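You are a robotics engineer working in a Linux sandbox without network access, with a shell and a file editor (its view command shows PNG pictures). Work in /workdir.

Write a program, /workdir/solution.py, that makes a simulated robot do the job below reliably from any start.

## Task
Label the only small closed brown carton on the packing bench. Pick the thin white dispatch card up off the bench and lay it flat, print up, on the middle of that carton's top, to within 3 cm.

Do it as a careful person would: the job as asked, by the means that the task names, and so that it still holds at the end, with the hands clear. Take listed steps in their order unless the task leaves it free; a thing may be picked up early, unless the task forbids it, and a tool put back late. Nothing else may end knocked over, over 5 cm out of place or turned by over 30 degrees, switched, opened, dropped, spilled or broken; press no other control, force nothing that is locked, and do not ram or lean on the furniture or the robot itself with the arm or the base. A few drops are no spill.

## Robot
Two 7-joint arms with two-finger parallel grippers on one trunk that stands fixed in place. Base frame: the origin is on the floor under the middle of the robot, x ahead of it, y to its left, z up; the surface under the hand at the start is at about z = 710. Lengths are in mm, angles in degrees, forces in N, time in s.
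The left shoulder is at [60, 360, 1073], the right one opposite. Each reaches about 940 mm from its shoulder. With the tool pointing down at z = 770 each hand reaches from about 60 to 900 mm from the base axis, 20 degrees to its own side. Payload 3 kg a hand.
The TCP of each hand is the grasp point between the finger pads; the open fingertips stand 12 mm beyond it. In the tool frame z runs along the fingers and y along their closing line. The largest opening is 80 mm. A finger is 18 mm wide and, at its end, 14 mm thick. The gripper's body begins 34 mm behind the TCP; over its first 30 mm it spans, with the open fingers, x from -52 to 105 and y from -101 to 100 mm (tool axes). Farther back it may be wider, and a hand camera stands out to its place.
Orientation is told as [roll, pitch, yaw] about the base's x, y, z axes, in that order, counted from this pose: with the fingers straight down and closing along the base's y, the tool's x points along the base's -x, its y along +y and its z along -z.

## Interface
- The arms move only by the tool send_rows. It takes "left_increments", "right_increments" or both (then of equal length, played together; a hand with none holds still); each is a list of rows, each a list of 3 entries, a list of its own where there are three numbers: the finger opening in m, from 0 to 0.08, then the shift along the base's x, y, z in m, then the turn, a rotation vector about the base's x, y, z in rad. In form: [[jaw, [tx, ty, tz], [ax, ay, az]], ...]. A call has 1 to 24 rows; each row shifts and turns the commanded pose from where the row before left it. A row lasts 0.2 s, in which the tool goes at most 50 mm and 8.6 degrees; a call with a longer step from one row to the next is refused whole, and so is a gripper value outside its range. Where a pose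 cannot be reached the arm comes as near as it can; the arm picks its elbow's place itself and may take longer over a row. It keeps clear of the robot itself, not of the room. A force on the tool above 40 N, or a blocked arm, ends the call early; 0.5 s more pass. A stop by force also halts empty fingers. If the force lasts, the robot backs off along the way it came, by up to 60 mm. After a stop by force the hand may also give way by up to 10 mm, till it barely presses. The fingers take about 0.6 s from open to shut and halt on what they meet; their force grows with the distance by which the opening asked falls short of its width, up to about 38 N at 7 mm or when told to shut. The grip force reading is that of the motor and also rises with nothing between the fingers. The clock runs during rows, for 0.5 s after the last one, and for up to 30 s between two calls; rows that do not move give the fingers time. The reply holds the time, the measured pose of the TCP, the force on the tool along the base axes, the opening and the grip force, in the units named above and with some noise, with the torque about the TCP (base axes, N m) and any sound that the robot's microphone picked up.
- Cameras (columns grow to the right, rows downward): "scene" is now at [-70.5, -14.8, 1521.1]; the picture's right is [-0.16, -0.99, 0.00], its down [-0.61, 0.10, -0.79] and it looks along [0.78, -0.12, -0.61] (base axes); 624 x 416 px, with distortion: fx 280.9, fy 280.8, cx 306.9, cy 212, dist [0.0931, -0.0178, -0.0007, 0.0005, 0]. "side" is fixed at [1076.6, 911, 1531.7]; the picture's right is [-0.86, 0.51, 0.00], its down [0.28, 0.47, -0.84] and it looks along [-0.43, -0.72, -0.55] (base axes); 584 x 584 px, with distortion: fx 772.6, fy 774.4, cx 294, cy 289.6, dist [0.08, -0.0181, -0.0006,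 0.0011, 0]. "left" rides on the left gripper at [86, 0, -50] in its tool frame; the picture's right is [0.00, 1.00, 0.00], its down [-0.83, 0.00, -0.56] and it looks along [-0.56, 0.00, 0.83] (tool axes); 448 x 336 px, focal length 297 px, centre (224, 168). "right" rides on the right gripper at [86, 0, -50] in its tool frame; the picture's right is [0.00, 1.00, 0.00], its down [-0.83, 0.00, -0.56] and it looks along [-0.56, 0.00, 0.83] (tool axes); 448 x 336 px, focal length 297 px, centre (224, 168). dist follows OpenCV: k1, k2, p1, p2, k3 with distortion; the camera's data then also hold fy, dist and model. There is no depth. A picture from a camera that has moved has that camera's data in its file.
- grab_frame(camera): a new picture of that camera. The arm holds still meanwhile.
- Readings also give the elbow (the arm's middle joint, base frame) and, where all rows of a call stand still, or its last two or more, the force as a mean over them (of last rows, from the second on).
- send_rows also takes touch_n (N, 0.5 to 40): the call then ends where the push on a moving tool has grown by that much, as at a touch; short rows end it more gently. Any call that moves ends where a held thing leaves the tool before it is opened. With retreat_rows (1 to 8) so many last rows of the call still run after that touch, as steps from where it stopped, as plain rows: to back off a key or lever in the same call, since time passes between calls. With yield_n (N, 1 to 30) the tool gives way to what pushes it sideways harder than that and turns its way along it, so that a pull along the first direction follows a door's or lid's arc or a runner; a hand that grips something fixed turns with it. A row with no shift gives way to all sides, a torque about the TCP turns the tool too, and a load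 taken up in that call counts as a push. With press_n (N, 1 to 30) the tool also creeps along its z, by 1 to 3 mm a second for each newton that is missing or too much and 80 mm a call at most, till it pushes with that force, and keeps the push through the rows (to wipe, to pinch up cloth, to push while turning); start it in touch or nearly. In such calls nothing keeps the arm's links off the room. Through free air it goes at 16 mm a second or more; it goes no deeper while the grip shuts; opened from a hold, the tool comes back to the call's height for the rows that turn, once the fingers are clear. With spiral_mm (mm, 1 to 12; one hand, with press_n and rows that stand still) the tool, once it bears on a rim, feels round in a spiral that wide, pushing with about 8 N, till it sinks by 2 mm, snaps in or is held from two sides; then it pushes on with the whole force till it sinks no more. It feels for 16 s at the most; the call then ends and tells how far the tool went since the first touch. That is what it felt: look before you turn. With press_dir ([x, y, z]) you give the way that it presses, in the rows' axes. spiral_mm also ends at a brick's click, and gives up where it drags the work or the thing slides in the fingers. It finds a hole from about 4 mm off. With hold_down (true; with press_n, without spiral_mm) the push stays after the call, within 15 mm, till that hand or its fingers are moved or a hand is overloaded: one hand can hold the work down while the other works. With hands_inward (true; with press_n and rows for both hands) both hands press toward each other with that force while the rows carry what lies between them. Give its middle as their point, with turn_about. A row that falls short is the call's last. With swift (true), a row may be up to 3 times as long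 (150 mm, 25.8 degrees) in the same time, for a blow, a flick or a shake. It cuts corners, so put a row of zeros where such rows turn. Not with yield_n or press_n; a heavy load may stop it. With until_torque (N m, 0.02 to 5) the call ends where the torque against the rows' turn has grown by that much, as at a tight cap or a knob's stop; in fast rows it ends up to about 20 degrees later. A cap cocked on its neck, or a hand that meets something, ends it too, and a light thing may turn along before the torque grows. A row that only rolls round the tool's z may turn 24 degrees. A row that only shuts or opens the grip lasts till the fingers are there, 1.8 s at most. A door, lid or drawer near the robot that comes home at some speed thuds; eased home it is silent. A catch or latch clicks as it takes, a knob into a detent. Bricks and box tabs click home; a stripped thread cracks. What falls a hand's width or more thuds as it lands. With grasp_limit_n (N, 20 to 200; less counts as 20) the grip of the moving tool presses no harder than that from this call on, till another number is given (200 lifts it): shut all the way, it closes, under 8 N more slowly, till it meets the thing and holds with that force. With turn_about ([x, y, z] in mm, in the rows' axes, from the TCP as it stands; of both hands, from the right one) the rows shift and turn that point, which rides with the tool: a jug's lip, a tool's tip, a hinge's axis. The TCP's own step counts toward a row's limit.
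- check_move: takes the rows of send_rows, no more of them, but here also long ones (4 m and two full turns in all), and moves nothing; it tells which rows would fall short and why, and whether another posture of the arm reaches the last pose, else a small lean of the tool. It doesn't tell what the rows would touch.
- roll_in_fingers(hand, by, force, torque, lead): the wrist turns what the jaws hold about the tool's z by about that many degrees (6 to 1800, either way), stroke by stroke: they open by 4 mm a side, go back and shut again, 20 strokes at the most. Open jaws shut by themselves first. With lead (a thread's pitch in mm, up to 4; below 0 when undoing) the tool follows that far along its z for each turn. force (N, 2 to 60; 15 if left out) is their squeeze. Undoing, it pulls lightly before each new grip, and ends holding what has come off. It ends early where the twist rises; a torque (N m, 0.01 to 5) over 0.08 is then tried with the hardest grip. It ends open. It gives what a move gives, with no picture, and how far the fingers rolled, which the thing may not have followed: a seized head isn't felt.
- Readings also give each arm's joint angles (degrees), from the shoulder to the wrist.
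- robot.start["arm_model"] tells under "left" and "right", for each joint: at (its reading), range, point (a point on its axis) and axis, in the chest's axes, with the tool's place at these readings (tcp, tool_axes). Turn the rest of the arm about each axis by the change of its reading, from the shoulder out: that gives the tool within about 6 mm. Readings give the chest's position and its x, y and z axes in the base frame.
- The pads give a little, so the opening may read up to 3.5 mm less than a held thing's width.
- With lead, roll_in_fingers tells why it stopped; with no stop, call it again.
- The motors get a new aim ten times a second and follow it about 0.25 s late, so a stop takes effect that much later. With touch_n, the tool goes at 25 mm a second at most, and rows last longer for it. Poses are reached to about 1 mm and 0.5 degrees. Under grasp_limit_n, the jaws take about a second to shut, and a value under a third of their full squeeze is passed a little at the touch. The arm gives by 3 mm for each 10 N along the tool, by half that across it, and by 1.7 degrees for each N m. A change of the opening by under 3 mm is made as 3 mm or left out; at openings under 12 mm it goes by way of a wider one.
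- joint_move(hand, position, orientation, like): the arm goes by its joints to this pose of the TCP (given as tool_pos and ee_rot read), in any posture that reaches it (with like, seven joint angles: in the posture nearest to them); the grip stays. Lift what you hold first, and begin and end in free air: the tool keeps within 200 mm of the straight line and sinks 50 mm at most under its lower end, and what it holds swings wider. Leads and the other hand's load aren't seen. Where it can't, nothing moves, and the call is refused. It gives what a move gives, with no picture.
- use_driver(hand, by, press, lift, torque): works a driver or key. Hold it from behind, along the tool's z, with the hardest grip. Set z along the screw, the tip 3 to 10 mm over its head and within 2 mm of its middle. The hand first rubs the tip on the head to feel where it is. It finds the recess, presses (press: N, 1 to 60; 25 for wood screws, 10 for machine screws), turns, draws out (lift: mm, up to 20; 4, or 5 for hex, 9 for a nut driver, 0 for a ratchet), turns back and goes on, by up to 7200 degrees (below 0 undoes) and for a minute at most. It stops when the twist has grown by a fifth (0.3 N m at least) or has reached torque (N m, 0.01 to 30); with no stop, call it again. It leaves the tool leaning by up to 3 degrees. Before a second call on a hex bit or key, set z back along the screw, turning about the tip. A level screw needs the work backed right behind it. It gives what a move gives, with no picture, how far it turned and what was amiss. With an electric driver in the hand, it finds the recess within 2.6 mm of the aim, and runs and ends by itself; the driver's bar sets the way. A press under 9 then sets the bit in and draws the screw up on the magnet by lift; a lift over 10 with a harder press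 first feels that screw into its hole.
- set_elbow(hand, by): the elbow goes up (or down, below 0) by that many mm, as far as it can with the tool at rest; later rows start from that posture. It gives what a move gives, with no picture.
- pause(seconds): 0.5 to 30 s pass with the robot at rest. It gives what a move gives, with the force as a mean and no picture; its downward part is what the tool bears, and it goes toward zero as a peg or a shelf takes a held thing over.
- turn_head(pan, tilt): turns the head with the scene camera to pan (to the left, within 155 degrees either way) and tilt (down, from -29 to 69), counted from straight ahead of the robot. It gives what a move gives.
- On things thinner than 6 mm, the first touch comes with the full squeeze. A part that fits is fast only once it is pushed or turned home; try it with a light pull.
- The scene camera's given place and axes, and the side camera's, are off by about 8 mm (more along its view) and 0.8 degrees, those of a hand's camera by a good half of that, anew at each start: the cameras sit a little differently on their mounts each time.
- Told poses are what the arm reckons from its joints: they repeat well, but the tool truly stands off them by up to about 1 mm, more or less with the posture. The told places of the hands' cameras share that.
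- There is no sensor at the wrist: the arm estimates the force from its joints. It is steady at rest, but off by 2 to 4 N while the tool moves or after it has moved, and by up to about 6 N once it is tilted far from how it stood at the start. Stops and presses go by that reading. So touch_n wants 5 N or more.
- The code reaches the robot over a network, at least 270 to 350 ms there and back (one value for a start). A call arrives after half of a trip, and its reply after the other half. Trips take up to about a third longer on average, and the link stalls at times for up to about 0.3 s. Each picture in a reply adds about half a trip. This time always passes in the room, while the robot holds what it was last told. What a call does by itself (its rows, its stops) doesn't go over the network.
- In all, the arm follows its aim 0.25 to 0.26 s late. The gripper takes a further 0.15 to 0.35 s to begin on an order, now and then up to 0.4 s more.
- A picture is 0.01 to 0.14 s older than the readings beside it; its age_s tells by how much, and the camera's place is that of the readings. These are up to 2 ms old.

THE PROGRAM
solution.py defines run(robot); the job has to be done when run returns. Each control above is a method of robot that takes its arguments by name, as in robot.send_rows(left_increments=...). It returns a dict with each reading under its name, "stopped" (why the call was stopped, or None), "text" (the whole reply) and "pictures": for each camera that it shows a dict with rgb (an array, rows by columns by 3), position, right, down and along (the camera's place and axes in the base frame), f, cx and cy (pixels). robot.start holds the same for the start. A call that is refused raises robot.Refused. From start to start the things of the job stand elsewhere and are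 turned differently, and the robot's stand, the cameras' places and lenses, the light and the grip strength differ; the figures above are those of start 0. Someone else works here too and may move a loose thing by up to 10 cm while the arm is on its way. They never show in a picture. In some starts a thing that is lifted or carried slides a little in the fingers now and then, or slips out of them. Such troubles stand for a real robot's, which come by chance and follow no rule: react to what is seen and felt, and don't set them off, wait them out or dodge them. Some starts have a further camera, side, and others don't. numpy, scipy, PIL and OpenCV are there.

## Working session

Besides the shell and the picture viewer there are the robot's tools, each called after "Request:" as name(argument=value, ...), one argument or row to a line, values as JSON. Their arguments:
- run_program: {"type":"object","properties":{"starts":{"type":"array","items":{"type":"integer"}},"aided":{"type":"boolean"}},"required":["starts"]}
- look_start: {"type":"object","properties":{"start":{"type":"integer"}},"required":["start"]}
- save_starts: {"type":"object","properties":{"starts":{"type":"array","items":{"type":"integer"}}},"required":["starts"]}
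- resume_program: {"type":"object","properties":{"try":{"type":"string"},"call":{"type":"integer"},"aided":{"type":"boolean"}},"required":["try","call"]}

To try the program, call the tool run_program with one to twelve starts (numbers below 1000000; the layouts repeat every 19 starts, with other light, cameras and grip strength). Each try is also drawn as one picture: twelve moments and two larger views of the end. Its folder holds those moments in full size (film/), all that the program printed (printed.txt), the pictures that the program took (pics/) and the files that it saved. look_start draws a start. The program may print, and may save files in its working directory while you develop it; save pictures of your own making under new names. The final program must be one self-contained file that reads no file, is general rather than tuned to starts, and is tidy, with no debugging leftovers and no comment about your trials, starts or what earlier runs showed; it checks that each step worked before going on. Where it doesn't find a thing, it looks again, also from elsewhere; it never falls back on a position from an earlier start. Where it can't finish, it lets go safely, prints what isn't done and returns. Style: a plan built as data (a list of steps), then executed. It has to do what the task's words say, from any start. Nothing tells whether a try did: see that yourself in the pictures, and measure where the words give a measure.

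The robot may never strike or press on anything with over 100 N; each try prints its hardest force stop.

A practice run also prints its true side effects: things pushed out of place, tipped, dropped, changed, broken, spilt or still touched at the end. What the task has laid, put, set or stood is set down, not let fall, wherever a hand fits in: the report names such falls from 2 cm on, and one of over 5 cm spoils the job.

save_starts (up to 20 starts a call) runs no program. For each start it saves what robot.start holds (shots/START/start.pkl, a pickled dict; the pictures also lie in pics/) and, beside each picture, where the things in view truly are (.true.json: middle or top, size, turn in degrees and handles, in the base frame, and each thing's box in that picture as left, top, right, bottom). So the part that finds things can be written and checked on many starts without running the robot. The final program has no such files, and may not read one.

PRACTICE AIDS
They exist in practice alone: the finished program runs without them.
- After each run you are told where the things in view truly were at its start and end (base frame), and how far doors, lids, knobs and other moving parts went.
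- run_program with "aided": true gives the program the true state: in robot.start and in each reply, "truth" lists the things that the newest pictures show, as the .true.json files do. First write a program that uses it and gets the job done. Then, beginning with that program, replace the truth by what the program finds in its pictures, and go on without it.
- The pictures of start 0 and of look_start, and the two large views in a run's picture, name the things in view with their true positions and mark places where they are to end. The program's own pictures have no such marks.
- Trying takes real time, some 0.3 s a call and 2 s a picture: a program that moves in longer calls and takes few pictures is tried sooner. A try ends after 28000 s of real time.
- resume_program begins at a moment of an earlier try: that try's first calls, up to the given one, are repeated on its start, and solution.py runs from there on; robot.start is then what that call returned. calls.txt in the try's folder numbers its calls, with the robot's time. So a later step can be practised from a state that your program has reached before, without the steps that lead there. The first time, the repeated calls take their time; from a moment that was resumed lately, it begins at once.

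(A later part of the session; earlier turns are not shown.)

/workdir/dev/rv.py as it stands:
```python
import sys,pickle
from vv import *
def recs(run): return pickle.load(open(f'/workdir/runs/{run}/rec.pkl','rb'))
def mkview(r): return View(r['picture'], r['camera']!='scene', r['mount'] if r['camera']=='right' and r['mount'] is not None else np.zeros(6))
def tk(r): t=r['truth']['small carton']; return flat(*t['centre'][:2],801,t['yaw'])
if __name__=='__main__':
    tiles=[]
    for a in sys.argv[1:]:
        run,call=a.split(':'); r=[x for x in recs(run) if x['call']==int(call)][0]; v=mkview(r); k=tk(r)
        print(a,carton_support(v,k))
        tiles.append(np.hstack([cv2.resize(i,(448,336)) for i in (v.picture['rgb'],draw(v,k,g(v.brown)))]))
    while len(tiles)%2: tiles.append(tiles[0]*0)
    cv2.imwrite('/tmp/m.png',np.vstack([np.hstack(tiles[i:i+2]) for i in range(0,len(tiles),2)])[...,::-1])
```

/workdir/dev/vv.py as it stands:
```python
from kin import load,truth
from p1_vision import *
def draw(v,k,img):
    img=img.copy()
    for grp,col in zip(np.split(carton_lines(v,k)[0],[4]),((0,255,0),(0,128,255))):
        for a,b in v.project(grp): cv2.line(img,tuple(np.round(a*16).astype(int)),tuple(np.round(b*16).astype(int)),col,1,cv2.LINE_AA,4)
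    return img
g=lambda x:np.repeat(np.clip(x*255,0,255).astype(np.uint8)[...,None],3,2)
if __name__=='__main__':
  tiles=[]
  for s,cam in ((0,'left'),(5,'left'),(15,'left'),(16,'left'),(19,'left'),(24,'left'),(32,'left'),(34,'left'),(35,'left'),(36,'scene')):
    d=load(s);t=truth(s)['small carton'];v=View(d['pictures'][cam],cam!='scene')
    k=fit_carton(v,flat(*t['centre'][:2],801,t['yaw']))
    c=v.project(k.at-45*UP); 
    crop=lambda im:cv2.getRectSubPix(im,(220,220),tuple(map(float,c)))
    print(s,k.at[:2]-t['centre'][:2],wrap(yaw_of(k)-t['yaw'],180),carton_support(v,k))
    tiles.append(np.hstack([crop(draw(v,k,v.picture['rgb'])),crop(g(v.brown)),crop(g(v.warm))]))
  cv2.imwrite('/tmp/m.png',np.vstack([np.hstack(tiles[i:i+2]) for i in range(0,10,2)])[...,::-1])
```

```bash
cd /workdir/dev; cat p2_job.py
```

```text
# ---------------------------------------------------------------- the hands

class Setback(Exception):
    """A step did not work out; the text says what was seen or felt."""


def down_axes(yaw, lean=0.0):
    """Fingers down, or leaning ahead from that."""
    return turn(UP, yaw) @ turn([0, 1, 0], -lean) @ DOWN_AXES


def level_axes(yaw, pitch=0.0):
    """Fingers level, one above the other, or pitched down from that."""
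    return turn(UP, yaw) @ turn([0, 1, 0], pitch) @ np.array([[0, 0, 1], [1, 0, 0], [0, 1, 0]])


def in_reach(side, pose, spare=12.0):
    flange = (place(pose, [0, 0, -TOOL_LENGTH]) - SHOULDERS[side]) @ pose.axes
    return np.hypot(flange[2], np.hypot(*flange[:2]) - WRIST_OFFSET) < ARM_LENGTH - spare


def outward(side, point):
    """The direction from a shoulder to a point."""
    return bearing(point - SHOULDERS[side])


def viewpoint(target, yaw, distance, elevation):
    """The tool's pose from which its camera looks down at a target."""
    axes = down_axes(yaw, 90 - elevation - CAMERA_SLANT + 3)
    sight = np.cos(np.radians(elevation)) * heading(yaw) - np.sin(np.radians(elevation)) * UP
    return Pose(target - distance * sight - axes @ CAMERA_AT, axes)


class Hand:
    """One arm, moved through poses in the base frame."""

    def __init__(self, robot, side):
        self.robot, self.side = robot, side
        self.reply = robot.start
        self.jaw = min(80.0, self.reading("gripper_width"))

    def reading(self, name):
        return self.reply[f"{self.side}_{name}"]

    @property
    def pose(self):
        turned = Rotation.from_euler("xyz", self.reading("ee_rot"), degrees=True).as_matrix()
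        return Pose(np.array(self.reading("tool_pos"), float), turned @ DOWN_AXES)

    @property
    def is_level(self):
        return abs(self.pose.axes[2, 1]) > 0.3

    def rows(self, path, speed=np.inf, spin=np.inf):
        rows, last = [], self.pose
        for pose in path:
            shift = pose.at - last.at
            twist = Rotation.from_matrix(pose.axes @ last.axes.T).as_rotvec()
            count = int(max(np.linalg.norm(shift) / speed, np.degrees(np.linalg.norm(twist)) / spin)) + 1
            rows += [[self.jaw / 1000, (shift / count / 1000).tolist(), (twist / count).tolist()]] * count
            last = pose
        return rows

    def send(self, rows, **options):
        for first in range(0, len(rows), 24):
            self.reply = self.robot.send_rows(**{f"{self.side}_increments": rows[first:first + 24]}, **options)
            if self.reply["stopped"]:
                raise Setback(f"the {self.side} hand was stopped: {self.reply['stopped']}")

    def can_follow(self, path):
        reply = self.robot.check_move(**{f"{self.side}_increments": self.rows(path)})
        return "fall short" not in reply["text"]

    def follow(self, path, speed=45.0, spin=8.0, **options):
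        """Go through poses at so many mm and degrees a row, and make sure of the last."""
        self.send(self.rows(path, speed, spin), **options)
        miss = np.linalg.norm(self.pose.at - path[-1].at)
        if miss > 12:
            raise Setback(f"the {self.side} hand ended {miss:.0f} mm short of its aim")

    def stay(self, count, **options):
        self.send([[self.jaw / 1000, [0, 0, 0], [0, 0, 0]]] * count, **options)

    def grip(self, opening):
        self.jaw = opening
        self.stay(3)

    def route(self, pose, height):
        """A path to a pose with fingers down that crosses the bench at a height or above it."""
        now = self.pose
        path = [lifted_to(now, max(now.at[2], height)), lifted_to(pose, max(pose.at[2], height)), pose]
        if Rotation.from_matrix(pose.axes @ now.axes.T).magnitude() > np.radians(120):
            middle = (path[0].at + path[1].at) / 2
            path.insert(1, Pose(middle, down_axes(outward(self.side, middle))))
        return path

    def change_posture(self, pose, like):
        angles = Rotation.from_matrix(pose.axes @ DOWN_AXES.T).as_euler("xyz", degrees=True)
        self.reply = self.robot.joint_move(hand=self.side, position=pose.at.tolist(),
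                                           orientation=angles.tolist(), like=like)
        if self.reply["stopped"] or np.linalg.norm(self.pose.at - pose.at) > 15:
            raise Setback(f"the {self.side} arm did not reach its new posture")


# ---------------------------------------------------------------- planning the moves

Stroke = namedtuple("Stroke", "side start shift")


def press_pose(point, yaw, lean):
    """The tool's pose with its fingertips just touching a point from above."""
    axes = down_axes(yaw, lean)
    low_rim = FINGERTIP * axes[:, 2] + np.sign(lean) * FINGER_WIDTH / 2 * axes[:, 0]
    return Pose(point - low_rim, axes)


def plan_stroke(card, shift, is_borne, obstacle=None):
    """A hand and its pose for pressing on the card and sliding it by a shift; or None.

    The fingers press only where is_borne says that something lies under the card.
    """
    spots = [spot for spot in place(card, lattice(CARD - 30, 3)) if is_borne(spot) and is_borne(spot + shift)]
    options = []
    for side in SHOULDERS:
        ahead = outward(side, card.at)
        for lean in (0.0, 20.0, 35.0):
            for yaw in ahead + np.arange(-90.0, 91.0, 15.0):
                for spot in spots:
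                    # The fingers creep ahead over the card, so they start behind its middle.
                    lead = (spot - card.at) @ shift / np.linalg.norm(shift)
                    cost = (200 * (side == "left") + 3 * lean + 0.2 * abs(yaw - ahead)
                            + 0.3 * gap(spot, card.at) + 2 * abs(lead + 25))
                    options.append((cost, side, spot, yaw, lean))
    for _, side, spot, yaw, lean in sorted(options, key=lambda option: option[0]):
        start = press_pose(spot, yaw, lean)
        if not all(in_reach(side, moved(start, way)) for way in (0, shift, 110 * UP)):
            continue
        if obstacle is None or all(
                clearance(place(moved(start, share * shift), np.c_[part, [-depth] * 4]), obstacle) > 14
                for part in BODY for depth in (PALM, 90) for share in np.linspace(0, 1, 5)):
            return Stroke(side, start, shift)
    return None


def grip_pose(card, yaw):
    """The level tool's pose on a line through the card's middle, with the card's edge in its jaws."""
    ahead = heading(yaw)
    to_rim = np.min(CARD / 2 / np.maximum(abs(ahead @ card.axes[:, :2]), 1e-6))
    return Pose(card.at - (to_rim - GRIP_DEPTH + FINGERTIP) * ahead, level_axes(yaw))


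def approach_pose(tool):
    """The pose from which a level tool comes in; pitched down, its wrist clears the robot's stand."""
    ahead = tool.axes[:, 2]
    return Pose(tool.at - 42 * ahead + 5 * UP, turn(np.cross(UP, ahead), 22) @ tool.axes)


def inside(edge, points):
    """How far points lie over the bench, counted from its front edge."""
    return (points - edge.at) @ edge.inward


def tip_room(tool, edge):
    """How far the fingertips stay in front of the bench's edge."""
    tips = place(tool, [[side * FINGER_WIDTH / 2, 0, FINGERTIP] for side in (-1, 1)])
    return float(-inside(edge, tips).max())


def lay_path(held, carton, yaw):
    """The tool's poses for laying a held card on the carton, and for getting out from under it.

    The card goes down far edge first. The lower finger then tilts into a ramp and backs away.
    """
    face_up = 1 if held.axes[1, 2] > 0 else -1
    level = Pose(np.zeros(3), level_axes(yaw) @ np.diag([face_up, face_up, 1]))
    card = chain(level, held)
    ahead = heading(yaw_of(card) + 90 * round(wrap(yaw - yaw_of(card), 360) / 90))
    hinge = np.cross(UP, ahead)
    tips = place(level, [0, 0, FINGERTIP]) - card.at
    far = (outline(card, CARD) - card.at) @ ahead
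    height = max((far.max() - tips @ ahead) * np.sin(np.radians(LAY_TILT)) + 2.5, 23.0)

    def tool(tilt, back, above, opening):
        axes = turn(hinge, tilt) @ level.axes
        pad = lifted_to(moved(carton, tips - back * ahead), carton.at[2] + above).at
        return Pose(pad - axes @ [0, -face_up * opening / 2, FINGERTIP], axes)

    low = FINGER_THICKNESS * np.cos(np.radians(RAMP_TILT)) + 6
    depth = far.max() + tips @ ahead
    path = [tool(LAY_TILT, 0, height, 0), tool(LAY_TILT, 0, height, 12), tool(RAMP_TILT, depth / 3, low, 36),
            tool(RAMP_TILT, depth + 8, low, 36), tool(RAMP_TILT + 10, depth + 35, low, 36)]
    # The palm must stay off the carton's side.
    palm = place(path[0], [[x, -face_up * (height + 5), -PALM - back] for x, back in
                           ((-52, 0), (52, 0), (52, 100), (-52, 100))])
    setback = max(0.0, 6 - clearance(palm, outline(carton, CARTON)))
    return [moved(pose, -setback * heading(yaw)) for pose in path], setback


def lay_options(held, carton):
    """Costs and headings for laying the card, the best first; square to the carton is best."""
    ahead = outward("left", carton.at)
    options = []
    for yaw in ahead + np.arange(12.0, 76.0, 1.5):
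        path, setback = lay_path(held, carton, yaw)
        if all(in_reach("left", pose) for pose in path):
            skew = wrap(yaw_of(chain(path[0], held)) - yaw_of(carton), 180)
            crosswise = abs(skew) > 45
            options.append((abs(wrap(skew, 90)) + 8 * crosswise + setback + 0.1 * abs(yaw - ahead - 25), yaw))
    return sorted(options)


def grip_yaws(card, edge, carton):
    """Headings for taking the card at the bench's edge, the best first."""
    options = []
    for slant in np.arange(-20.0, 26.0, 5.0):
        yaw = bearing(edge.inward) + slant
        tool = grip_pose(card, yaw)
        lays = lay_options(chain(inverse(tool), card), carton)
        options.append(((lays[0][0] if lays else 99) + 0.3 * abs(slant), yaw))
    return [yaw for _, yaw in sorted(options)]


def can_grip(tool):
    """Whether the left arm, with its elbow turned in, reaches a level pose."""
    return in_reach("left", tool, 30) and bearing(tool.axes[:, 2]) > outward("left", tool.at) + 18


def plan_slide(card, edge, carton, yaw):
    """The next stroke on the card's way to a place where it overhangs the edge; or None."""
    tool = grip_pose(card, yaw)
    out = (tip_room(tool, edge) - TIP_ROOM) * edge.inward
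    along = np.cross(UP, edge.inward)
    if inside(edge, card.at + out) < BALANCE:
        return None
    obstacle = outline(carton, CARTON)
    room = min(10.0, clearance(outline(card, CARD), obstacle) - 2)
    for sideways in sorted(np.arange(-700.0, 701.0, 20.0), key=abs):
        whole = out + sideways * along
        if not can_grip(moved(tool, whole)) or clearance(outline(moved(card, whole), CARD), obstacle) < 60:
            continue
        for corner in (whole / 2, sideways * along, out):
            legs = [whole] if np.allclose(corner, whole / 2) else [corner, whole - corner]
            legs = [leg for leg in legs if np.linalg.norm(leg) > 3]
            strokes, at = [], card
            for leg in legs:
                count = int(np.linalg.norm(leg) / STROKE) + 1
                for _ in range(count):
                    free = all(clearance(outline(moved(at, share * leg / count), CARD), obstacle) > room
                               for share in np.linspace(0, 1, 6))
                    strokes.append(free and all(strokes) and plan_stroke(
                        at, leg / count, lambda spot: inside(edge, spot) > FINGER_WIDTH / 2, obstacle))
                    at = moved(at, leg / count)
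            if strokes and all(strokes):
                return strokes[0]
    return None


# ---------------------------------------------------------------- the job

class Job:
    """What is known of the bench, and the steps that work on it."""

    def __init__(self, robot):
        self.robot = robot
        self.hands = {side: Hand(robot, side) for side in SHOULDERS}
        self.left, self.right = self.hands["left"], self.hands["right"]
        self.mount = None       # correction of the right camera
        self.edge = None
        self.carton = None      # pose of its top
        self.card = None        # pose in which it was last seen
        self.card_on = None     # "bench", "hand" or "carton"
        self.print_up = True
        self.taken_at = None    # the left tool's pose when it took the card
        self.held = None        # the card's pose in the left tool's axes, z out of the print
        self.lay_yaw = None     # the left hand's heading for laying the card
        self.lookout = None     # the right tool's pose for watching that, and its view of the bare carton

    @property
    def offset(self):
        return gap(self.card.at, self.carton.at)

    # -- looking

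    def snap(self, camera):
        picture = self.robot.grab_frame(camera=camera)["pictures"][camera]
        mount = self.mount if camera == "right" and self.mount is not None else np.zeros(6)
        return View(picture, camera in self.hands, mount)

    def look_at(self, target, swing=40.0, distance=380.0, elevation=52.0):
        """A view of a target by the right camera, from as near to the wished place as it gets.

        The swing is how far the line of sight is turned to the left from the arm's direction.
        """
        ahead = outward("right", target)
        lowest = OVER_LEFT_HAND if self.left.is_level else TRAVEL_HEIGHT
        options = [(abs(yaw) + 0.1 * more + 1.2 * abs(lower), viewpoint(
            target, ahead + swing + yaw, distance + more, elevation - lower))
            for yaw in range(-80, 81, 10) for more in range(0, 401, 40) for lower in (-8, 0, 6, 12, 18)]
        poses = [pose for _, pose in sorted(options, key=lambda option: option[0])
                 if pose.at[2] > lowest and pose.at[0] > 300 and in_reach("right", pose, 25)]
        self.right.jaw = 80.0
        for pose in poses[:60:4]:
            path = self.right.route(pose, lowest)
            if self.right.can_follow(path):
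                self.right.follow(path)
                return self.snap("right")
        raise Setback("the right hand found no place to look from")

    def look_past_left_hand(self, target, yaw, extra=0.0):
        """A view of a target from the side of the level left hand, whose heading is given."""
        return self.look_at(target, yaw + 80 - extra - outward("right", target), 420.0, 50.0)

    def overviews(self):
        """Views of the whole bench, from one place after another."""
        for pan, tilt in ((0, 42), (15, 50)):
            self.robot.turn_head(pan=pan, tilt=tilt)
            yield self.snap("scene")
        for x, y, swing in ((700, -250, 0), (720, 50, 20), (720, 320, 0), (800, 100, 60)):
            yield self.look_at(place(BENCH, [x, y]), swing, 560.0)
        yield self.snap("left")

    def track(self, name, finder, known):
        """Find a thing in a close view: where it was last seen, else wherever overviews show it."""
        guesses = (finder(view, WORK_AREA) for view in self.overviews())
        for guess in filter(None, itertools.chain([known], guesses)):
< truncated lines 328-357 >
...= chain(self.left.pose, self.held).at, bearing(self.left.pose.axes[:, 2])
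        return any(self.card_is_in_hand(self.look_past_left_hand(target, yaw, extra)) for extra in (0, 25, -25))

    def card_is_on_carton(self):
        """Whether the card is seen lying flat on the carton, and the carton where it was."""
        pose, bare = self.lookout
        self.right.jaw = 80.0
        self.right.follow(self.right.route(pose, TRAVEL_HEIGHT))
        view = self.snap("right")
        card = find_card(view, around(self.carton.at, 75), lifted_to(BENCH, self.carton.at[2]))
        if card is None:
            return False
        self.card, self.card_on, self.print_up = card, "carton", shows_print(view, card)
        view.hide(outline(card, CARD + 8))
        if changed_area(bare, view, self.carton) > CHANGE:
            raise Setback("the carton has moved under the card")
        return True

    def card_is_under(self, hand):
        """Whether a hand that hovers just over the card sees no wood where the card should lie."""
        view = self.snap(hand.side)
        view.hide(place(hand.pose, [[x, y, z] for z, wide in ((FINGERTIP + 2, 30), (-PALM, 48))
                                    for x in (-13, 13) for y in (-wide, wide)]))
        return view.mean(view.warm, place(self.card, lattice(CARD - 14, 16))) < 0.1

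    def hide_left_hand(self, view):
        """Leave the left hand and the card that it holds out of a view."""
        tool = self.left.pose
        view.hide(outline(chain(tool, self.held), CARD + 8))
        for wide, high, ends in ((12, 28, (FINGERTIP, -PALM)), (45, 104, (-PALM, -TOOL_LENGTH))):
            view.hide(place(tool, [[x, y, z] for x in (-wide, wide) for y in (-high, high) for z in ends]))

    # -- moving

    def park(self, hand):
        """Put a hand aside, fingers down."""
        sideways = np.sign(SHOULDERS[hand.side][1])
        rest = Pose(place(BENCH, [420, 520 * sideways, 320]), down_axes(0))
        if hand.is_level:
            self.park(self.right)
            hand.follow([lifted_to(hand.pose, max(hand.pose.at[2], TRAVEL_HEIGHT + 40))], speed=25)
            hand.change_posture(rest, DOWN_POSTURE)
        elif np.linalg.norm(hand.pose.at - rest.at) > 10:
            routes = [hand.route(rest, max(hand.pose.at[2], TRAVEL_HEIGHT) + more) for more in (0, 80, 160)]
            hand.follow(next(filter(hand.can_follow, routes), routes[0]))

    def hold_ready(self):
        """Bring the left hand back over the place where it took the card."""
        ready = lifted_to(moved(self.taken_at, 30 * self.edge.inward), TRAVEL_HEIGHT)
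        self.left.follow([lifted_to(self.left.pose, TRAVEL_HEIGHT), ready], speed=20, spin=4)

    def slide(self, stroke):
        """Press the fingertips on the card and draw it along, unless it has been moved meanwhile."""
        hand = self.hands[stroke.side]
        if hand is self.left:
            self.park(self.right)
        hand.jaw = 24.0
        path = hand.route(moved(stroke.start, 110 * UP), TRAVEL_HEIGHT)
        if not in_reach(hand.side, path[-2]):
            del path[-2]
        hand.follow(path)
        hand.follow([moved(stroke.start, 15 * UP)], speed=25)
        press = dict(press_n=PRESS, press_dir=[0, 0, -1])
        try:
            if not self.card_is_under(hand):
                return
            hand.follow([moved(stroke.start, 2 * UP)], speed=4)
            for _ in range(3):
                hand.stay(5, **press)
                if hand.reading("contact_force")[2] > PRESS / 2:
                    break
            else:
                raise Setback("the fingertips felt no card under them")
            hand.send(hand.rows([moved(hand.pose, stroke.shift)], speed=4), **press)
            self.card = moved(self.card, stroke.shift)
        finally:
            hand.send(hand.rows([moved(hand.pose, 20 * UP)], speed=7))
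            hand.follow([moved(hand.pose, 100 * UP)])
            if hand is self.left:
                self.park(hand)

    def back_off_edge(self):
        """Draw the open left hand away from the bench's edge."""
        self.left.grip(50.0)
        self.left.follow([approach_pose(self.taken_at)], speed=5, spin=3)

    # -- the steps

    def clear_view(self):
        for hand in self.hands.values():
            hand.jaw = 80.0
            self.park(hand)

    def gauge_camera(self):
        """Correct the right camera's place and aim by views of the card from several sides."""
        self.see_card_on_bench()
        sightings = []
        for wish in ((85, 340, 56), (15, 520, 44), (-50, 300, 58)):
            view = self.look_at(self.card.at, *wish)
            card = find_card(view, around(self.card.at, 40))
            if card is None:
                raise Setback("the card is not where it was just seen")
            sightings.append((view, fit_card(view, card, free_height=True)))
        mount, error = fit_mount(sightings)
        if error > 1.0 or np.linalg.norm(mount[:3]) > 20 or np.linalg.norm(mount[3:]) > 2.5:
            raise Setback("the views of the card do not agree")
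        self.mount = mount

    def measure_edge(self):
        """Find the bench's front edge, at last from above it, where its front face is hidden."""
        for rough in filter(None, map(find_edge, self.overviews())):
            for y in (-150, -50):
                target = place(BENCH, [rough.at[0] + 45, y])
                view = self.look_at(target, 90 - outward("right", target), 400.0)
                edge = find_edge(view)
                if edge is not None and inside(edge, view.at) > -15:
                    self.edge = edge
                    return
                rough = edge or rough
        raise Setback("the bench's front edge was not found")

    def take_stock(self):
        """Find the carton, and the card: in the hand, on the carton or on the bench."""
        if self.card_on == "hand":
            self.hold_ready()
            if self.card_is_still_held():
                return
        self.card_on = None
        self.park(self.left)
        if self.lookout is None or not self.card_is_on_carton():
            self.see_carton()
            self.see_card_on_bench()

    def ready_yaws(self):
        """The headings with which the left hand can take the card where it lies, the best first."""
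        if clearance(outline(self.card, CARD), outline(self.carton, CARTON)) < 40:
            return []
        tools = {yaw: grip_pose(self.card, yaw) for yaw in grip_yaws(self.card, self.edge, self.carton)}
        return [yaw for yaw, tool in tools.items() if can_grip(tool) and tip_room(tool, self.edge) > TIP_ROOM - 6]

    def slide_to_edge(self):
        """Slide the card, stroke by stroke, till the left hand can take its overhanging edge."""
        for _ in range(12):
            ready = self.ready_yaws()
            for yaw in grip_yaws(self.card, self.edge, self.carton):
                if yaw in ready:
                    return
                stroke = plan_slide(self.card, self.edge, self.carton, yaw)
                if stroke is not None:
                    break
            else:
                break
            self.slide(stroke)
            self.see_card_on_bench()
        if not self.ready_yaws():
            raise Setback("the card could not be brought to the bench's edge")

    def take_card(self):
        """Come in level under and over the overhanging edge, shut the jaws and lift."""
        yaws = self.ready_yaws()
        self.look_past_left_hand(self.card.at, yaws[0])
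        self.left.grip(50.0)
        self.left.change_posture(moved(approach_pose(grip_pose(self.card, yaws[0])), 255 * UP), LEVEL_POSTURE)
        for yaw in yaws:
            tool = moved(grip_pose(self.card, yaw), UP)
            before = approach_pose(tool)
            if self.left.can_follow([moved(before, 200 * UP), before, tool]):
                break
        else:
            raise Setback("the left hand cannot reach the card's edge")
        self.left.follow([moved(before, 200 * UP), moved(before, 50 * UP)], speed=35)
        self.left.follow([before], speed=12)
        card = find_card(self.snap("right"), around(self.card.at, 40))
        if card is None or gap(card.at, self.card.at) > 6:
            raise Setback("the card has moved from the bench's edge")
        self.taken_at = tool
        try:
            self.left.follow([tool], speed=5, spin=3, touch_n=12)
            self.left.follow([tool])
        except Setback:
            self.back_off_edge()
            raise
        self.left.grip(0.0)
        face = Pose(0.5 * UP, turn([0, 1, 0], 0 if self.print_up else 180))
        self.card_on, self.held = "hand", chain(inverse(self.left.pose), chain(self.card, face))
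        inward = 30 * self.edge.inward
        self.left.follow([moved(tool, 35 * UP), moved(tool, 45 * UP + inward), moved(tool, 115 * UP + inward)], speed=12)
        self.hold_ready()
        if not self.card_is_still_held():
            raise Setback("the card did not come up with the hand")

    def turn_card_over(self):
        """Roll the hand by half a turn about its fingers."""
        paths = [[shifted(self.left.pose, 0, 0, way * roll) for roll in (60, 120, 180)] for way in (-1, 1)]
        path = next(filter(self.left.can_follow, paths), None)
        if path is None:
            raise Setback("the left hand cannot roll that far")
        self.left.follow(path, spin=6)
        self.taken_at, self.print_up = shifted(self.taken_at, 0, 0, 180), True
        if not self.card_is_still_held():
            raise Setback("the card is not seen in the hand")

    def carry_card(self):
        """Make sure of the carton's place and bring the card over it."""
        for second_look in (False, True):
            for _, self.lay_yaw in lay_options(self.held, self.carton)[:30:2]:
                path = lay_path(self.held, self.carton, self.lay_yaw)[0]
                above = lifted_to(path[0], TRAVEL_HEIGHT)
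                if self.left.can_follow([above] + path):
                    break
            else:
                raise Setback("the left hand cannot reach the carton's top")
            view = self.look_past_left_hand(self.carton.at + 30 * UP, self.lay_yaw)
            self.hide_left_hand(view)
            fit = fit_carton(view, self.carton)
            if second_look or gap(fit.at, self.carton.at) < 8 and carton_support(view, fit) > 0.6:
                break
            self.see_carton()
        self.lookout = (self.right.pose, view)
        self.left.follow([above], speed=20, spin=4)
        self.watch_card_over_carton()

    def watch_card_over_carton(self):
        view = self.snap("right")
        if not self.card_is_in_hand(view):
            raise Setback("the card is not seen in the hand")
        self.hide_left_hand(view)
        if changed_area(self.lookout[1], view, self.carton) > CHANGE:
            raise Setback("the carton has moved")

    def lay_card(self):
        """Lower the card to the carton, open the jaws and get out from under its near edge."""
        def aim():
            return lay_path(self.held, self.carton, self.lay_yaw)[0]

        for _ in range(3):
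            near = moved(aim()[0], 12 * UP)
            self.left.follow([lifted_to(near, max(self.left.pose.at[2], near.at[2])), near], speed=12)
            self.watch_card_over_carton()
            if gap(aim()[0].at, near.at) < 5:
                break
        down, opened, ramp, *away = aim()
        self.left.follow([down], speed=3, touch_n=8)
        self.card_on = None
        for share in np.linspace(0, 1, 5):
            self.left.jaw = 12 + 24 * share
            self.left.follow([between(opened, ramp, share)], speed=2.5, spin=2)
        self.left.follow(away, speed=4, spin=2)
        self.park(self.left)
        if not self.card_is_on_carton():
            raise Setback("the card is not seen lying on the carton")

    def centre_card(self):
        """Slide a card that has landed well off the middle towards it."""
        def is_borne(spot):
            return (abs(place(inverse(self.carton), spot)[:2]) < CARTON / 2 - FINGER_WIDTH).all()

        stroke = plan_stroke(self.card, self.carton.at - self.card.at, is_borne)
        if stroke is not None:
            self.slide(stroke)
            if not self.card_is_on_carton():
                raise Setback("the card is not seen lying on the carton")

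    def check_result(self):
        if not self.print_up:
            raise Setback("the card lies print down")
        if self.offset > TOLERANCE - 3:
            raise Setback(f"the card lies {self.offset:.0f} mm from the middle")

    def let_go(self):
        """Lay a card that is still held back where it was taken, and put both hands aside."""
        if self.card_on == "hand":
            self.hold_ready()
            self.left.follow([lifted_to(self.taken_at, TRAVEL_HEIGHT), moved(self.taken_at, 15 * UP)], speed=15)
            self.left.follow([moved(self.taken_at, UP)], speed=4)
            self.card_on = "bench"
            self.back_off_edge()
        self.park(self.left)
        self.park(self.right)


Step = namedtuple("Step", "aim action needed")

PLAN = [
    Step("clear the view", Job.clear_view, lambda job: job.mount is None),
    Step("gauge the camera", Job.gauge_camera, lambda job: job.mount is None),
    Step("find the bench's front edge", Job.measure_edge, lambda job: job.edge is None),
    Step("find the carton and the card", Job.take_stock, lambda job: True),
    Step("slide the card over the bench's edge", Job.slide_to_edge, lambda job: job.card_on == "bench"),
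    Step("take the card by its faces", Job.take_card, lambda job: job.card_on == "bench"),
    Step("turn the card print up", Job.turn_card_over, lambda job: job.card_on == "hand" and not job.print_up),
    Step("carry the card to the carton", Job.carry_card, lambda job: job.card_on == "hand"),
    Step("lay the card down", Job.lay_card, lambda job: job.card_on == "hand"),
    Step("centre the card", Job.centre_card, lambda job: job.offset > WELL_CENTRED),
    Step("check the result", Job.check_result, lambda job: True),
]


def attempt(job, plan):
    """Do the steps that are needed, in order. Gives those that are left after a setback."""
    for number, step in enumerate(plan):
        try:
            if step.needed(job):
                step.action(job)
        except (Setback, job.robot.Refused) as trouble:
            print(f"Could not {step.aim}: {trouble}.")
            return plan[number:]
    return []


def run(robot):
    job = Job(robot)
    for _ in range(ATTEMPTS):
        left_over = attempt(job, PLAN)
        if not left_over:
            print(f"Done: the card lies print up on the carton, {job.offset:.0f} mm from its middle.")
            break
    else:
        print("Not done: " + "; ".join(step.aim for step in left_over) + ".")
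    attempt(job, [Step("let go and put the hands aside", Job.let_go, lambda job: True)])
```

```bash
cd /workdir/dev; cat p3_dev.py; cat evi.py; cat col.py; cat sm.py; ls /workdir/runs | tail -40
```

```text
# ================= practice logging =================
import pickle, time, traceback
_run = run
import builtins
_log = []
def print(*a, **k):
    line = ' '.join(map(str, a)); _log.append(line)
    if line.startswith(('Could', 'Not', 'Done', '!')): builtins.print(line[:200])
class _Spy:
    def __init__(s, r): s._r = r; s.truth = {}; s.t = 0; s.n = 0; s.last = {}; s.calls = 0
    def __getattr__(s, n):
        f = getattr(s._r, n)
        if n in ('start', 'Refused'): return f
        def g(**k):
            out = f(**k); s.calls += 1
            if 't' in out: s.t = out['t']; s.last = out
            if out.get('stopped'): print('   [stop]', s.calls, n, out['stopped'])
            tail = out['text'].split('head pan, tilt')[-1].split('\n')[1:]
            if n != 'check_move' and tail and not out.get('stopped'): print('   [text]', s.calls, tail)
            if n == 'check_move' and 'short' in out['text']: print('   [check]', s.calls, out['text'][:170])
            if n == 'grab_frame' and 'truth' in out:
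                new = {t['name']: t for t in out['truth']}
                for name in ('dispatch card', 'small carton'):
                    a, b = s.truth.get(name), new.get(name)
                    if a and b and name == 'small carton' and (gap(a['centre'], b['centre']) > 1.5): print('   [CARTON MOVED]', s.calls, a['centre'], a['yaw'], b['centre'], b['yaw'])
                s.truth.update(new)
            return out
        return g
def _err(p, t, card):
    if p is None: return 'None (true %s %s tilt %s)' % (t['centre'], t['yaw'], t['tilt']) if t else 'None'
    if not t: return str(p.at.round(0))
    return 'true %s %s tilt %s err %.1f %.1f %.1f yaw %.1f' % (t['centre'], t['yaw'], t['tilt'], *(p.at - t['centre'] - (0 if card else 46) * UP), wrap(yaw_of(p) - t['yaw'] - 90 * card, 180))
def run(robot):
    spy = _Spy(robot); rec = []; G = globals(); state = {}
    snap = Job.snap
    def snap2(job, camera):
        v = snap(job, camera); state['job'] = job
        if spy.truth: rec.append(dict(picture=v.picture, camera=camera, mount=job.mount, truth=dict(spy.truth), step=state.get('step'), left=tuple(job.left.pose), call=spy.calls))
        return v
    Job.snap = snap2
    fc, fk, fm, fe = find_card, find_carton, fit_mount, find_edge
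    def find_card2(v, *a):
        p = fc(v, *a); print('   card', spy.calls, _err(p, spy.truth.get('dispatch card'), 1), '%.2f ink %.3f' % (card_support(v, p), ink(v, p)) if p else ''); return p
    def find_carton2(v, *a):
        p = fk(v, *a); print('   carton', spy.calls, _err(p, spy.truth.get('small carton'), 0), '%.2f' % carton_support(v, p) if p else ''); return p
    def fit_mount2(*a):
        r = fm(*a); print('   mount', r[0].round(2), round(r[1], 2)); return r
    def find_edge2(*a):
        r = fe(*a); print('   edge', r and (r.at.round(1), round(bearing(r.inward), 1))); return r
    G.update(find_card=find_card2, find_carton=find_carton2, fit_mount=fit_mount2, find_edge=find_edge2)
    ca = changed_area
    def changed_area2(*a):
        r = ca(*a); print('   change', r); return r
    G.update(changed_area=changed_area2)
    cu = Job.card_is_under
    def cu2(job, h):
        r = cu(job, h); print('   under', h.side, r); return r
    Job.card_is_under = cu2
    def logged(step):
        def act(job):
            state['step'] = step.aim; print('==', step.aim, 'call', spy.calls, 't', spy.t, 'cpu %.0f' % time.process_time()); step.action(job)
        return step._replace(action=act)
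    PLAN[:] = [logged(s) for s in PLAN]
    try: _run(spy)
    except Exception: print('!' + traceback.format_exc()[-190:]); _log.append(traceback.format_exc())
    open('log.txt', 'w').write('\n'.join(_log) + '\n')
    if rec: pickle.dump(rec, open('rec.pkl', 'wb'))
from evk import *
def tc(r):
    L=Pose(*r['left']); t=r['truth']['dispatch card']; h=L.axes[:,2]*[1,1,0]
    tilt=t['tilt'] if t['tilt']<90 else 180-t['tilt']
    h=h/np.linalg.norm(h) if tilt>3 else heading(0)
    return Pose(np.array(t['centre'],float),turn(np.cross(UP,h),tilt)@turn(UP,t['yaw']+90)),t['tilt']>90
if __name__=='__main__':
  R=allrecs(('017','020','021','022')); P=[];tiles=[];low=[]
  for r in R:
    if r['camera']!='right' or 'dispatch card' not in r['truth']: continue
    v=mkview(r); c,down=tc(r)
    if np.linalg.norm(v.project(c.at[None])[0]-v.centre)>110 or np.linalg.norm(v.at-c.at)<200: continue
    c=fit_card(v,c); s=card_support(v,c)
    if c.at[2]>810:
        if s<0.8: low.append((s,r))
        continue
    if s<0.9: continue
    grid=plan_grid([(-h,h) for h in CARD/2-4],1.0); px=v.project(place(c,grid)); grey=v.read(v.light[...,1],px)
    bh=cv2.morphologyEx(grey,cv2.MORPH_BLACKHAT,np.ones((9,9),np.uint8))
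    P.append((down,np.linalg.norm(v.at-c.at),*[(bh>t).mean() for t in(0.04,0.06,0.08,0.1,0.15)],np.percentile(bh,98),np.median(bh),r['run'],r['call'],r['step']))
  A=np.array([p[:9] for p in P],float)
  np.set_printoptions(precision=3,suppress=True,linewidth=150)
  print('up',(A[:,0]==0).sum(),'min',A[A[:,0]==0].min(0)[2:],'max median',A[:,8].max()); print('down',(A[:,0]==1).sum(),'max',A[A[:,0]==1].max(0)[2:])
  for p in sorted([p for p in P if not p[0]],key=lambda p:p[6])[:8]: print(np.array(p[1:9]),p[9:])
  low.sort(key=lambda x:x[0]); print([(round(s,2),r['run'],r['call']) for s,r in low])
  for s,r in low[:6]: tiles.append(r['picture']['rgb'])
  cv2.imwrite('/tmp/m.png',np.vstack([np.hstack(tiles[:3]),np.hstack(tiles[3:6])])[...,::-1])
import glob,pickle
from rv import *
def allrecs(pats=('017','020','021')):
    out=[]
    for p in pats:
        for f in sorted(glob.glob(f'/workdir/runs/{p}_start*/rec.pkl')):
            for r in pickle.load(open(f,'rb')): r['run']=f.split('/')[-2]; out.append(r)
    return out
def feats(v):
    rgb=np.asarray(v.picture['rgb'],np.float32)+4
    soft=np.log(blur(rgb,1.3)); red,yellow=soft[...,0]-soft[...,1],soft[...,1]-soft[...,2]
    c=(yellow>0.3)&(red>-0.05)&(soft[...,1]>np.log(50))
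    return np.dstack([red-np.median(red[c]),yellow-np.median(yellow[c]),soft[...,1]-np.median(soft[...,1][c])])
def hull(v,pts):
    m=np.zeros(v.open.shape,np.uint8); cv2.fillConvexPoly(m,cv2.convexHull(np.round(v.project(pts)).astype(np.int32)),1); return m>0
def box(k,size,h=91): t=outline(k,size); return np.vstack([t,t-h*UP])
if __name__=='__main__':
    R=allrecs(); X=[];Y=[];rng=np.random.default_rng(0)
    for r in R:
        if r['camera']!='right' or r['mount'] is None or not(r['step'].startswith(('find the carton','carry','lay'))): continue
        v=mkview(r); k=tk(r)
        if not v.sees(v.project(k.at[None]))[0]: continue
        F=feats(v); ok=(v.open>0)&(v.warm>0.5)
        if not r['step'].startswith('find'):
            L=Pose(*r['left']); ok&=~hull(v,place(L,[[x,y,z] for x in(-70,110) for y in(-110,110) for z in(-20,-260)]))
            t=r['truth']['dispatch card']; ok&=~hull(v,box(flat(*t['centre'][:2],t['centre'][2]+20,t['yaw']+90),CARD+14,40))
        top=hull(v,outline(k,CARTON-14)); ins=hull(v,box(k,CARTON-14,84))
        ring=hull(v,box(k,CARTON+170))&~hull(v,box(moved(k,3*UP),CARTON+10,97))&hull(v,np.array([[480,-400,710],[850,-400,710],[850,480,710],[480,480,710.]]))&(F[...,0]<0.15)
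        for m,y in((top,1),(ins&~top,2),(ring,0)):
            f=F[m&ok]
            if len(f)>200: X.append(f[rng.choice(len(f),600 if y==0 else 300)]); Y.append(np.full(len(X[-1]),y))
    X=np.vstack(X);Y=np.concatenate(Y); np.savez('/tmp/col.npz',X=X,Y=Y); print(np.bincount(Y))
    def plot(a,b,ra,rb):
        H=[np.histogram2d(b[Y==y],a[Y==y],400,[rb,ra])[0] for y in (1,0,2)]
        return np.dstack([np.clip(np.log1p(h)*70,0,255) for h in H]).astype(np.uint8)[::-1]
    cv2.imwrite('/tmp/m.png',np.hstack([plot(X[:,1],X[:,0],(-.4,.5),(-.1,.25)),plot(X[:,2],X[:,0],(-2,.5),(-.1,.25)),plot(X[:,2],X[:,1],(-2,.5),(-.4,.5))])[...,::-1])
import sys,glob,re
for d in sorted(glob.glob(f'/workdir/runs/{sys.argv[1]}_start*'),key=lambda s:int(s.split('start')[1])):
    try: L=open(d+'/log.txt').read().split('\n')
    except FileNotFoundError: print(d,'no log'); continue
    print('##',d.split('/')[-1])
    pat=sys.argv[2] if len(sys.argv)>2 else r'Could|stop\]|MOVED|offset|Trace|Error|\[text'
    for l in L:
        if re.search(pat,l): print('  ',l.strip()[:170])
012_start0
013_start0
014_start0
015_start0
016_start0
017_start0
017_start2
017_start3
017_start4
017_start5
017_start6
018_start4
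019_start2
020_start10
020_start11
020_start12
020_start13
020_start14
020_start7
020_start8
020_start9
021_start15
021_start16
021_start17
021_start18
021_start19
021_start20
021_start22
021_start24
021_start25
021_start26
021_start27
021_start28
022_start0
022_start1
022_start16
022_start2
022_start4
022_start6
022_start7
```

```bash
cd /workdir/dev; sed -n 318,365p p2_job.py; cat evk.py rv.py; cat x_var.py
```

```text
            self.robot.turn_head(pan=pan, tilt=tilt)
            yield self.snap("scene")
        for x, y, swing in ((700, -250, 0), (720, 50, 20), (720, 320, 0), (800, 100, 60)):
            yield self.look_at(place(BENCH, [x, y]), swing, 560.0)
        yield self.snap("left")

    def track(self, name, finder, known):
        """Find a thing in a close view: where it was last seen, else wherever overviews show it."""
        guesses = (finder(view, WORK_AREA) for view in self.overviews())
        for guess in filter(None, itertools.chain([known], guesses)):
            for swing in (40, -10):
                view = self.look_at(guess.at, swing)
                found = finder(view, around(guess.at, 130))
                if found is not None and gap(found.at, guess.at) > 50:
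                    view = self.look_at(found.at, swing)
                    found = finder(view, around(found.at, 40))
                if found is not None:
                    return found, view
        raise Setback(f"the {name} was not found")

    def see_carton(self):
        self.carton, _ = self.track("small carton", find_carton, self.carton)

    def see_card_on_bench(self):
        known = self.card and lifted_to(self.card, BENCH_HEIGHT)
        self.card, view = self.track("card", find_card, known)
        self.card_on, self.print_up = "bench", shows_print(view, self.card)

    def card_is_in_hand(self, view):
        """Whether a view shows the card in the left hand; notes how it sits there."""
        plane = chain(self.left.pose, self.held)
        card = find_card(view, around((0, 0), 45), plane)
        if card is not None:
            half_turns = round(yaw_of(chain(inverse(plane), card)) / 180)
            self.card = shifted(card, 0, 0, 180 * half_turns)
            self.held = chain(inverse(self.left.pose), self.card)
        return card is not None

    def card_is_still_held(self):
        target, yaw = chain(self.left.pose, self.held).at, bearing(self.left.pose.axes[:, 2])
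        return any(self.card_is_in_hand(self.look_past_left_hand(target, yaw, extra)) for extra in (0, 25, -25))

    def card_is_on_carton(self):
        """Whether the card is seen lying flat on the carton, and the carton where it was."""
        pose, bare = self.lookout
        self.right.jaw = 80.0
        self.right.follow(self.right.route(pose, TRAVEL_HEIGHT))
        view = self.snap("right")
from col import *
import sys
def hide_hand(v,r):
    L=Pose(*r['left']); t=r['truth']['dispatch card']
    h=L.axes[:,2]*[1,1,0]; h=h/np.linalg.norm(h) if t['tilt'] else heading(0)
    card=Pose(np.array(t['centre'],float),turn(np.cross(UP,h),t['tilt'])@turn(UP,t['yaw']+90))
    v.hide(outline(card,CARD+8))
    if t['centre'][2]>805: v.hide(place(L,[[x,y,z] for x in(-45,45) for y in(-104,104) for z in(-PALM,-200)])); v.hide(place(L,[[x,y,z] for x in(-12,12) for y in(-28,28) for z in(-PALM,12)]))
if __name__=='__main__':
  rng=np.random.default_rng(1); res={}
  for r in allrecs():
    if 'small carton' not in r['truth']: continue
    v=mkview(r);k=tk(r); st=r['step'].split()[0]
    if r['camera']=='scene':
        if st!='gauge': continue
        kind='scene'; area=WORK_AREA
    elif r['camera']=='right' and r['mount'] is not None and np.linalg.norm(v.project(k.at[None])[0]-v.centre)<110 and st in('find','carry','lay','check'):
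        kind=st; area=around(k.at+rng.uniform(-60,60,3),130)
        if r['truth']['dispatch card']['centre'][2]>790: hide_hand(v,r); kind+='H'
    else: continue
    f=find_carton(v,area)
    e=(999,0,0,carton_support(v,k)) if f is None else (gap(f.at,k.at),wrap(yaw_of(f)-yaw_of(k),180),carton_support(v,f),carton_support(v,k))
    res.setdefault(kind,[]).append((*e,r['run'],r['call']))
  for kind,L in res.items():
    a=np.array([l[:4] for l in L]); ok=a[:,0]<999
    print(kind,len(L),'none',(~ok).sum(),'err',np.percentile(a[ok,0],[50,90,100]).round(1),'yaw',np.percentile(abs(a[ok,1]),[50,90,100]).round(1),'sup',np.percentile(a[ok,2],[0,10,50]).round(2))
    print('    ',[f'{l[4]}:{l[5]} {l[0]:.0f} {l[1]:.0f} {l[3]:.2f}' for l in L if l[0]>(60 if kind=='scene' else 7) or abs(l[1])>10][:14])
import sys,pickle
from vv import *
def recs(run): return pickle.load(open(f'/workdir/runs/{run}/rec.pkl','rb'))
def mkview(r): return View(r['picture'], r['camera']!='scene', r['mount'] if r['camera']=='right' and r['mount'] is not None else np.zeros(6))
def tk(r): t=r['truth']['small carton']; return flat(*t['centre'][:2],801,t['yaw'])
if __name__=='__main__':
    tiles=[]
    for a in sys.argv[1:]:
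        run,call=a.split(':'); r=[x for x in recs(run) if x['call']==int(call)][0]; v=mkview(r); k=tk(r)
        print(a,carton_support(v,k))
        tiles.append(np.hstack([cv2.resize(i,(448,336)) for i in (v.picture['rgb'],draw(v,k,g(v.brown)))]))
    while len(tiles)%2: tiles.append(tiles[0]*0)
    cv2.imwrite('/tmp/m.png',np.vstack([np.hstack(tiles[i:i+2]) for i in range(0,len(tiles),2)])[...,::-1])

_run2 = run
VARIANTS = {(750, 36): 'flip', (802, 150): 'offset', (786, 55): 'drop', (757, 217): 'giveup', (692, 92): 'left', (646, 277): 'offset2', (685, 76): 'drop2'}
def run(robot):
    r = robot.grab_frame(camera='scene'); T = {t['name']: t for t in r['truth'] + robot.start['truth']}
    k = T['small carton']['centre']; var = min(VARIANTS, key=lambda p: gap(p, k)); var = VARIANTS[var]
    print('! variant', var); G = globals(); once = []
    def swap(aim, f):
        PLAN[:] = [s._replace(action=(lambda job, a=s.action: f(job, a))) if s.aim.startswith(aim) else s for s in PLAN]
    if var == 'flip':
        def f(job, a): job.print_up = False; a(job)
        swap('take', f); G['ATTEMPTS'] = 1
    if var.startswith('offset'):
        lp = lay_path; d = np.array([-18, 22, 0.]) if var == 'offset' else np.array([24, -16, 0.])
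        G['lay_path'] = lambda h, c, y: lp(h, moved(c, d), y)
    if var.startswith('drop'):
        def f(job, a):
            if not once:
                once.append(1)
                if var == 'drop2': job.left.follow([moved(job.left.pose, np.array([60, 130, 0.]))], speed=20)
                job.left.grip(8.0); job.left.stay(5); job.left.grip(0.0)
            a(job)
        swap('carry', f)
    if var == 'giveup':
        def f(job, a): raise Setback('test')
        swap('lay', f); G['ATTEMPTS'] = 2
    if var == 'left':
        ir = in_reach; ps = plan_stroke
        def ps2(*a):
            G['in_reach'] = lambda side, *b: side == 'left' and ir(side, *b)
            r = ps(*a); G['in_reach'] = ir
            return r or ps(*a)
        G['plan_stroke'] = ps2
    _run2(robot)
```

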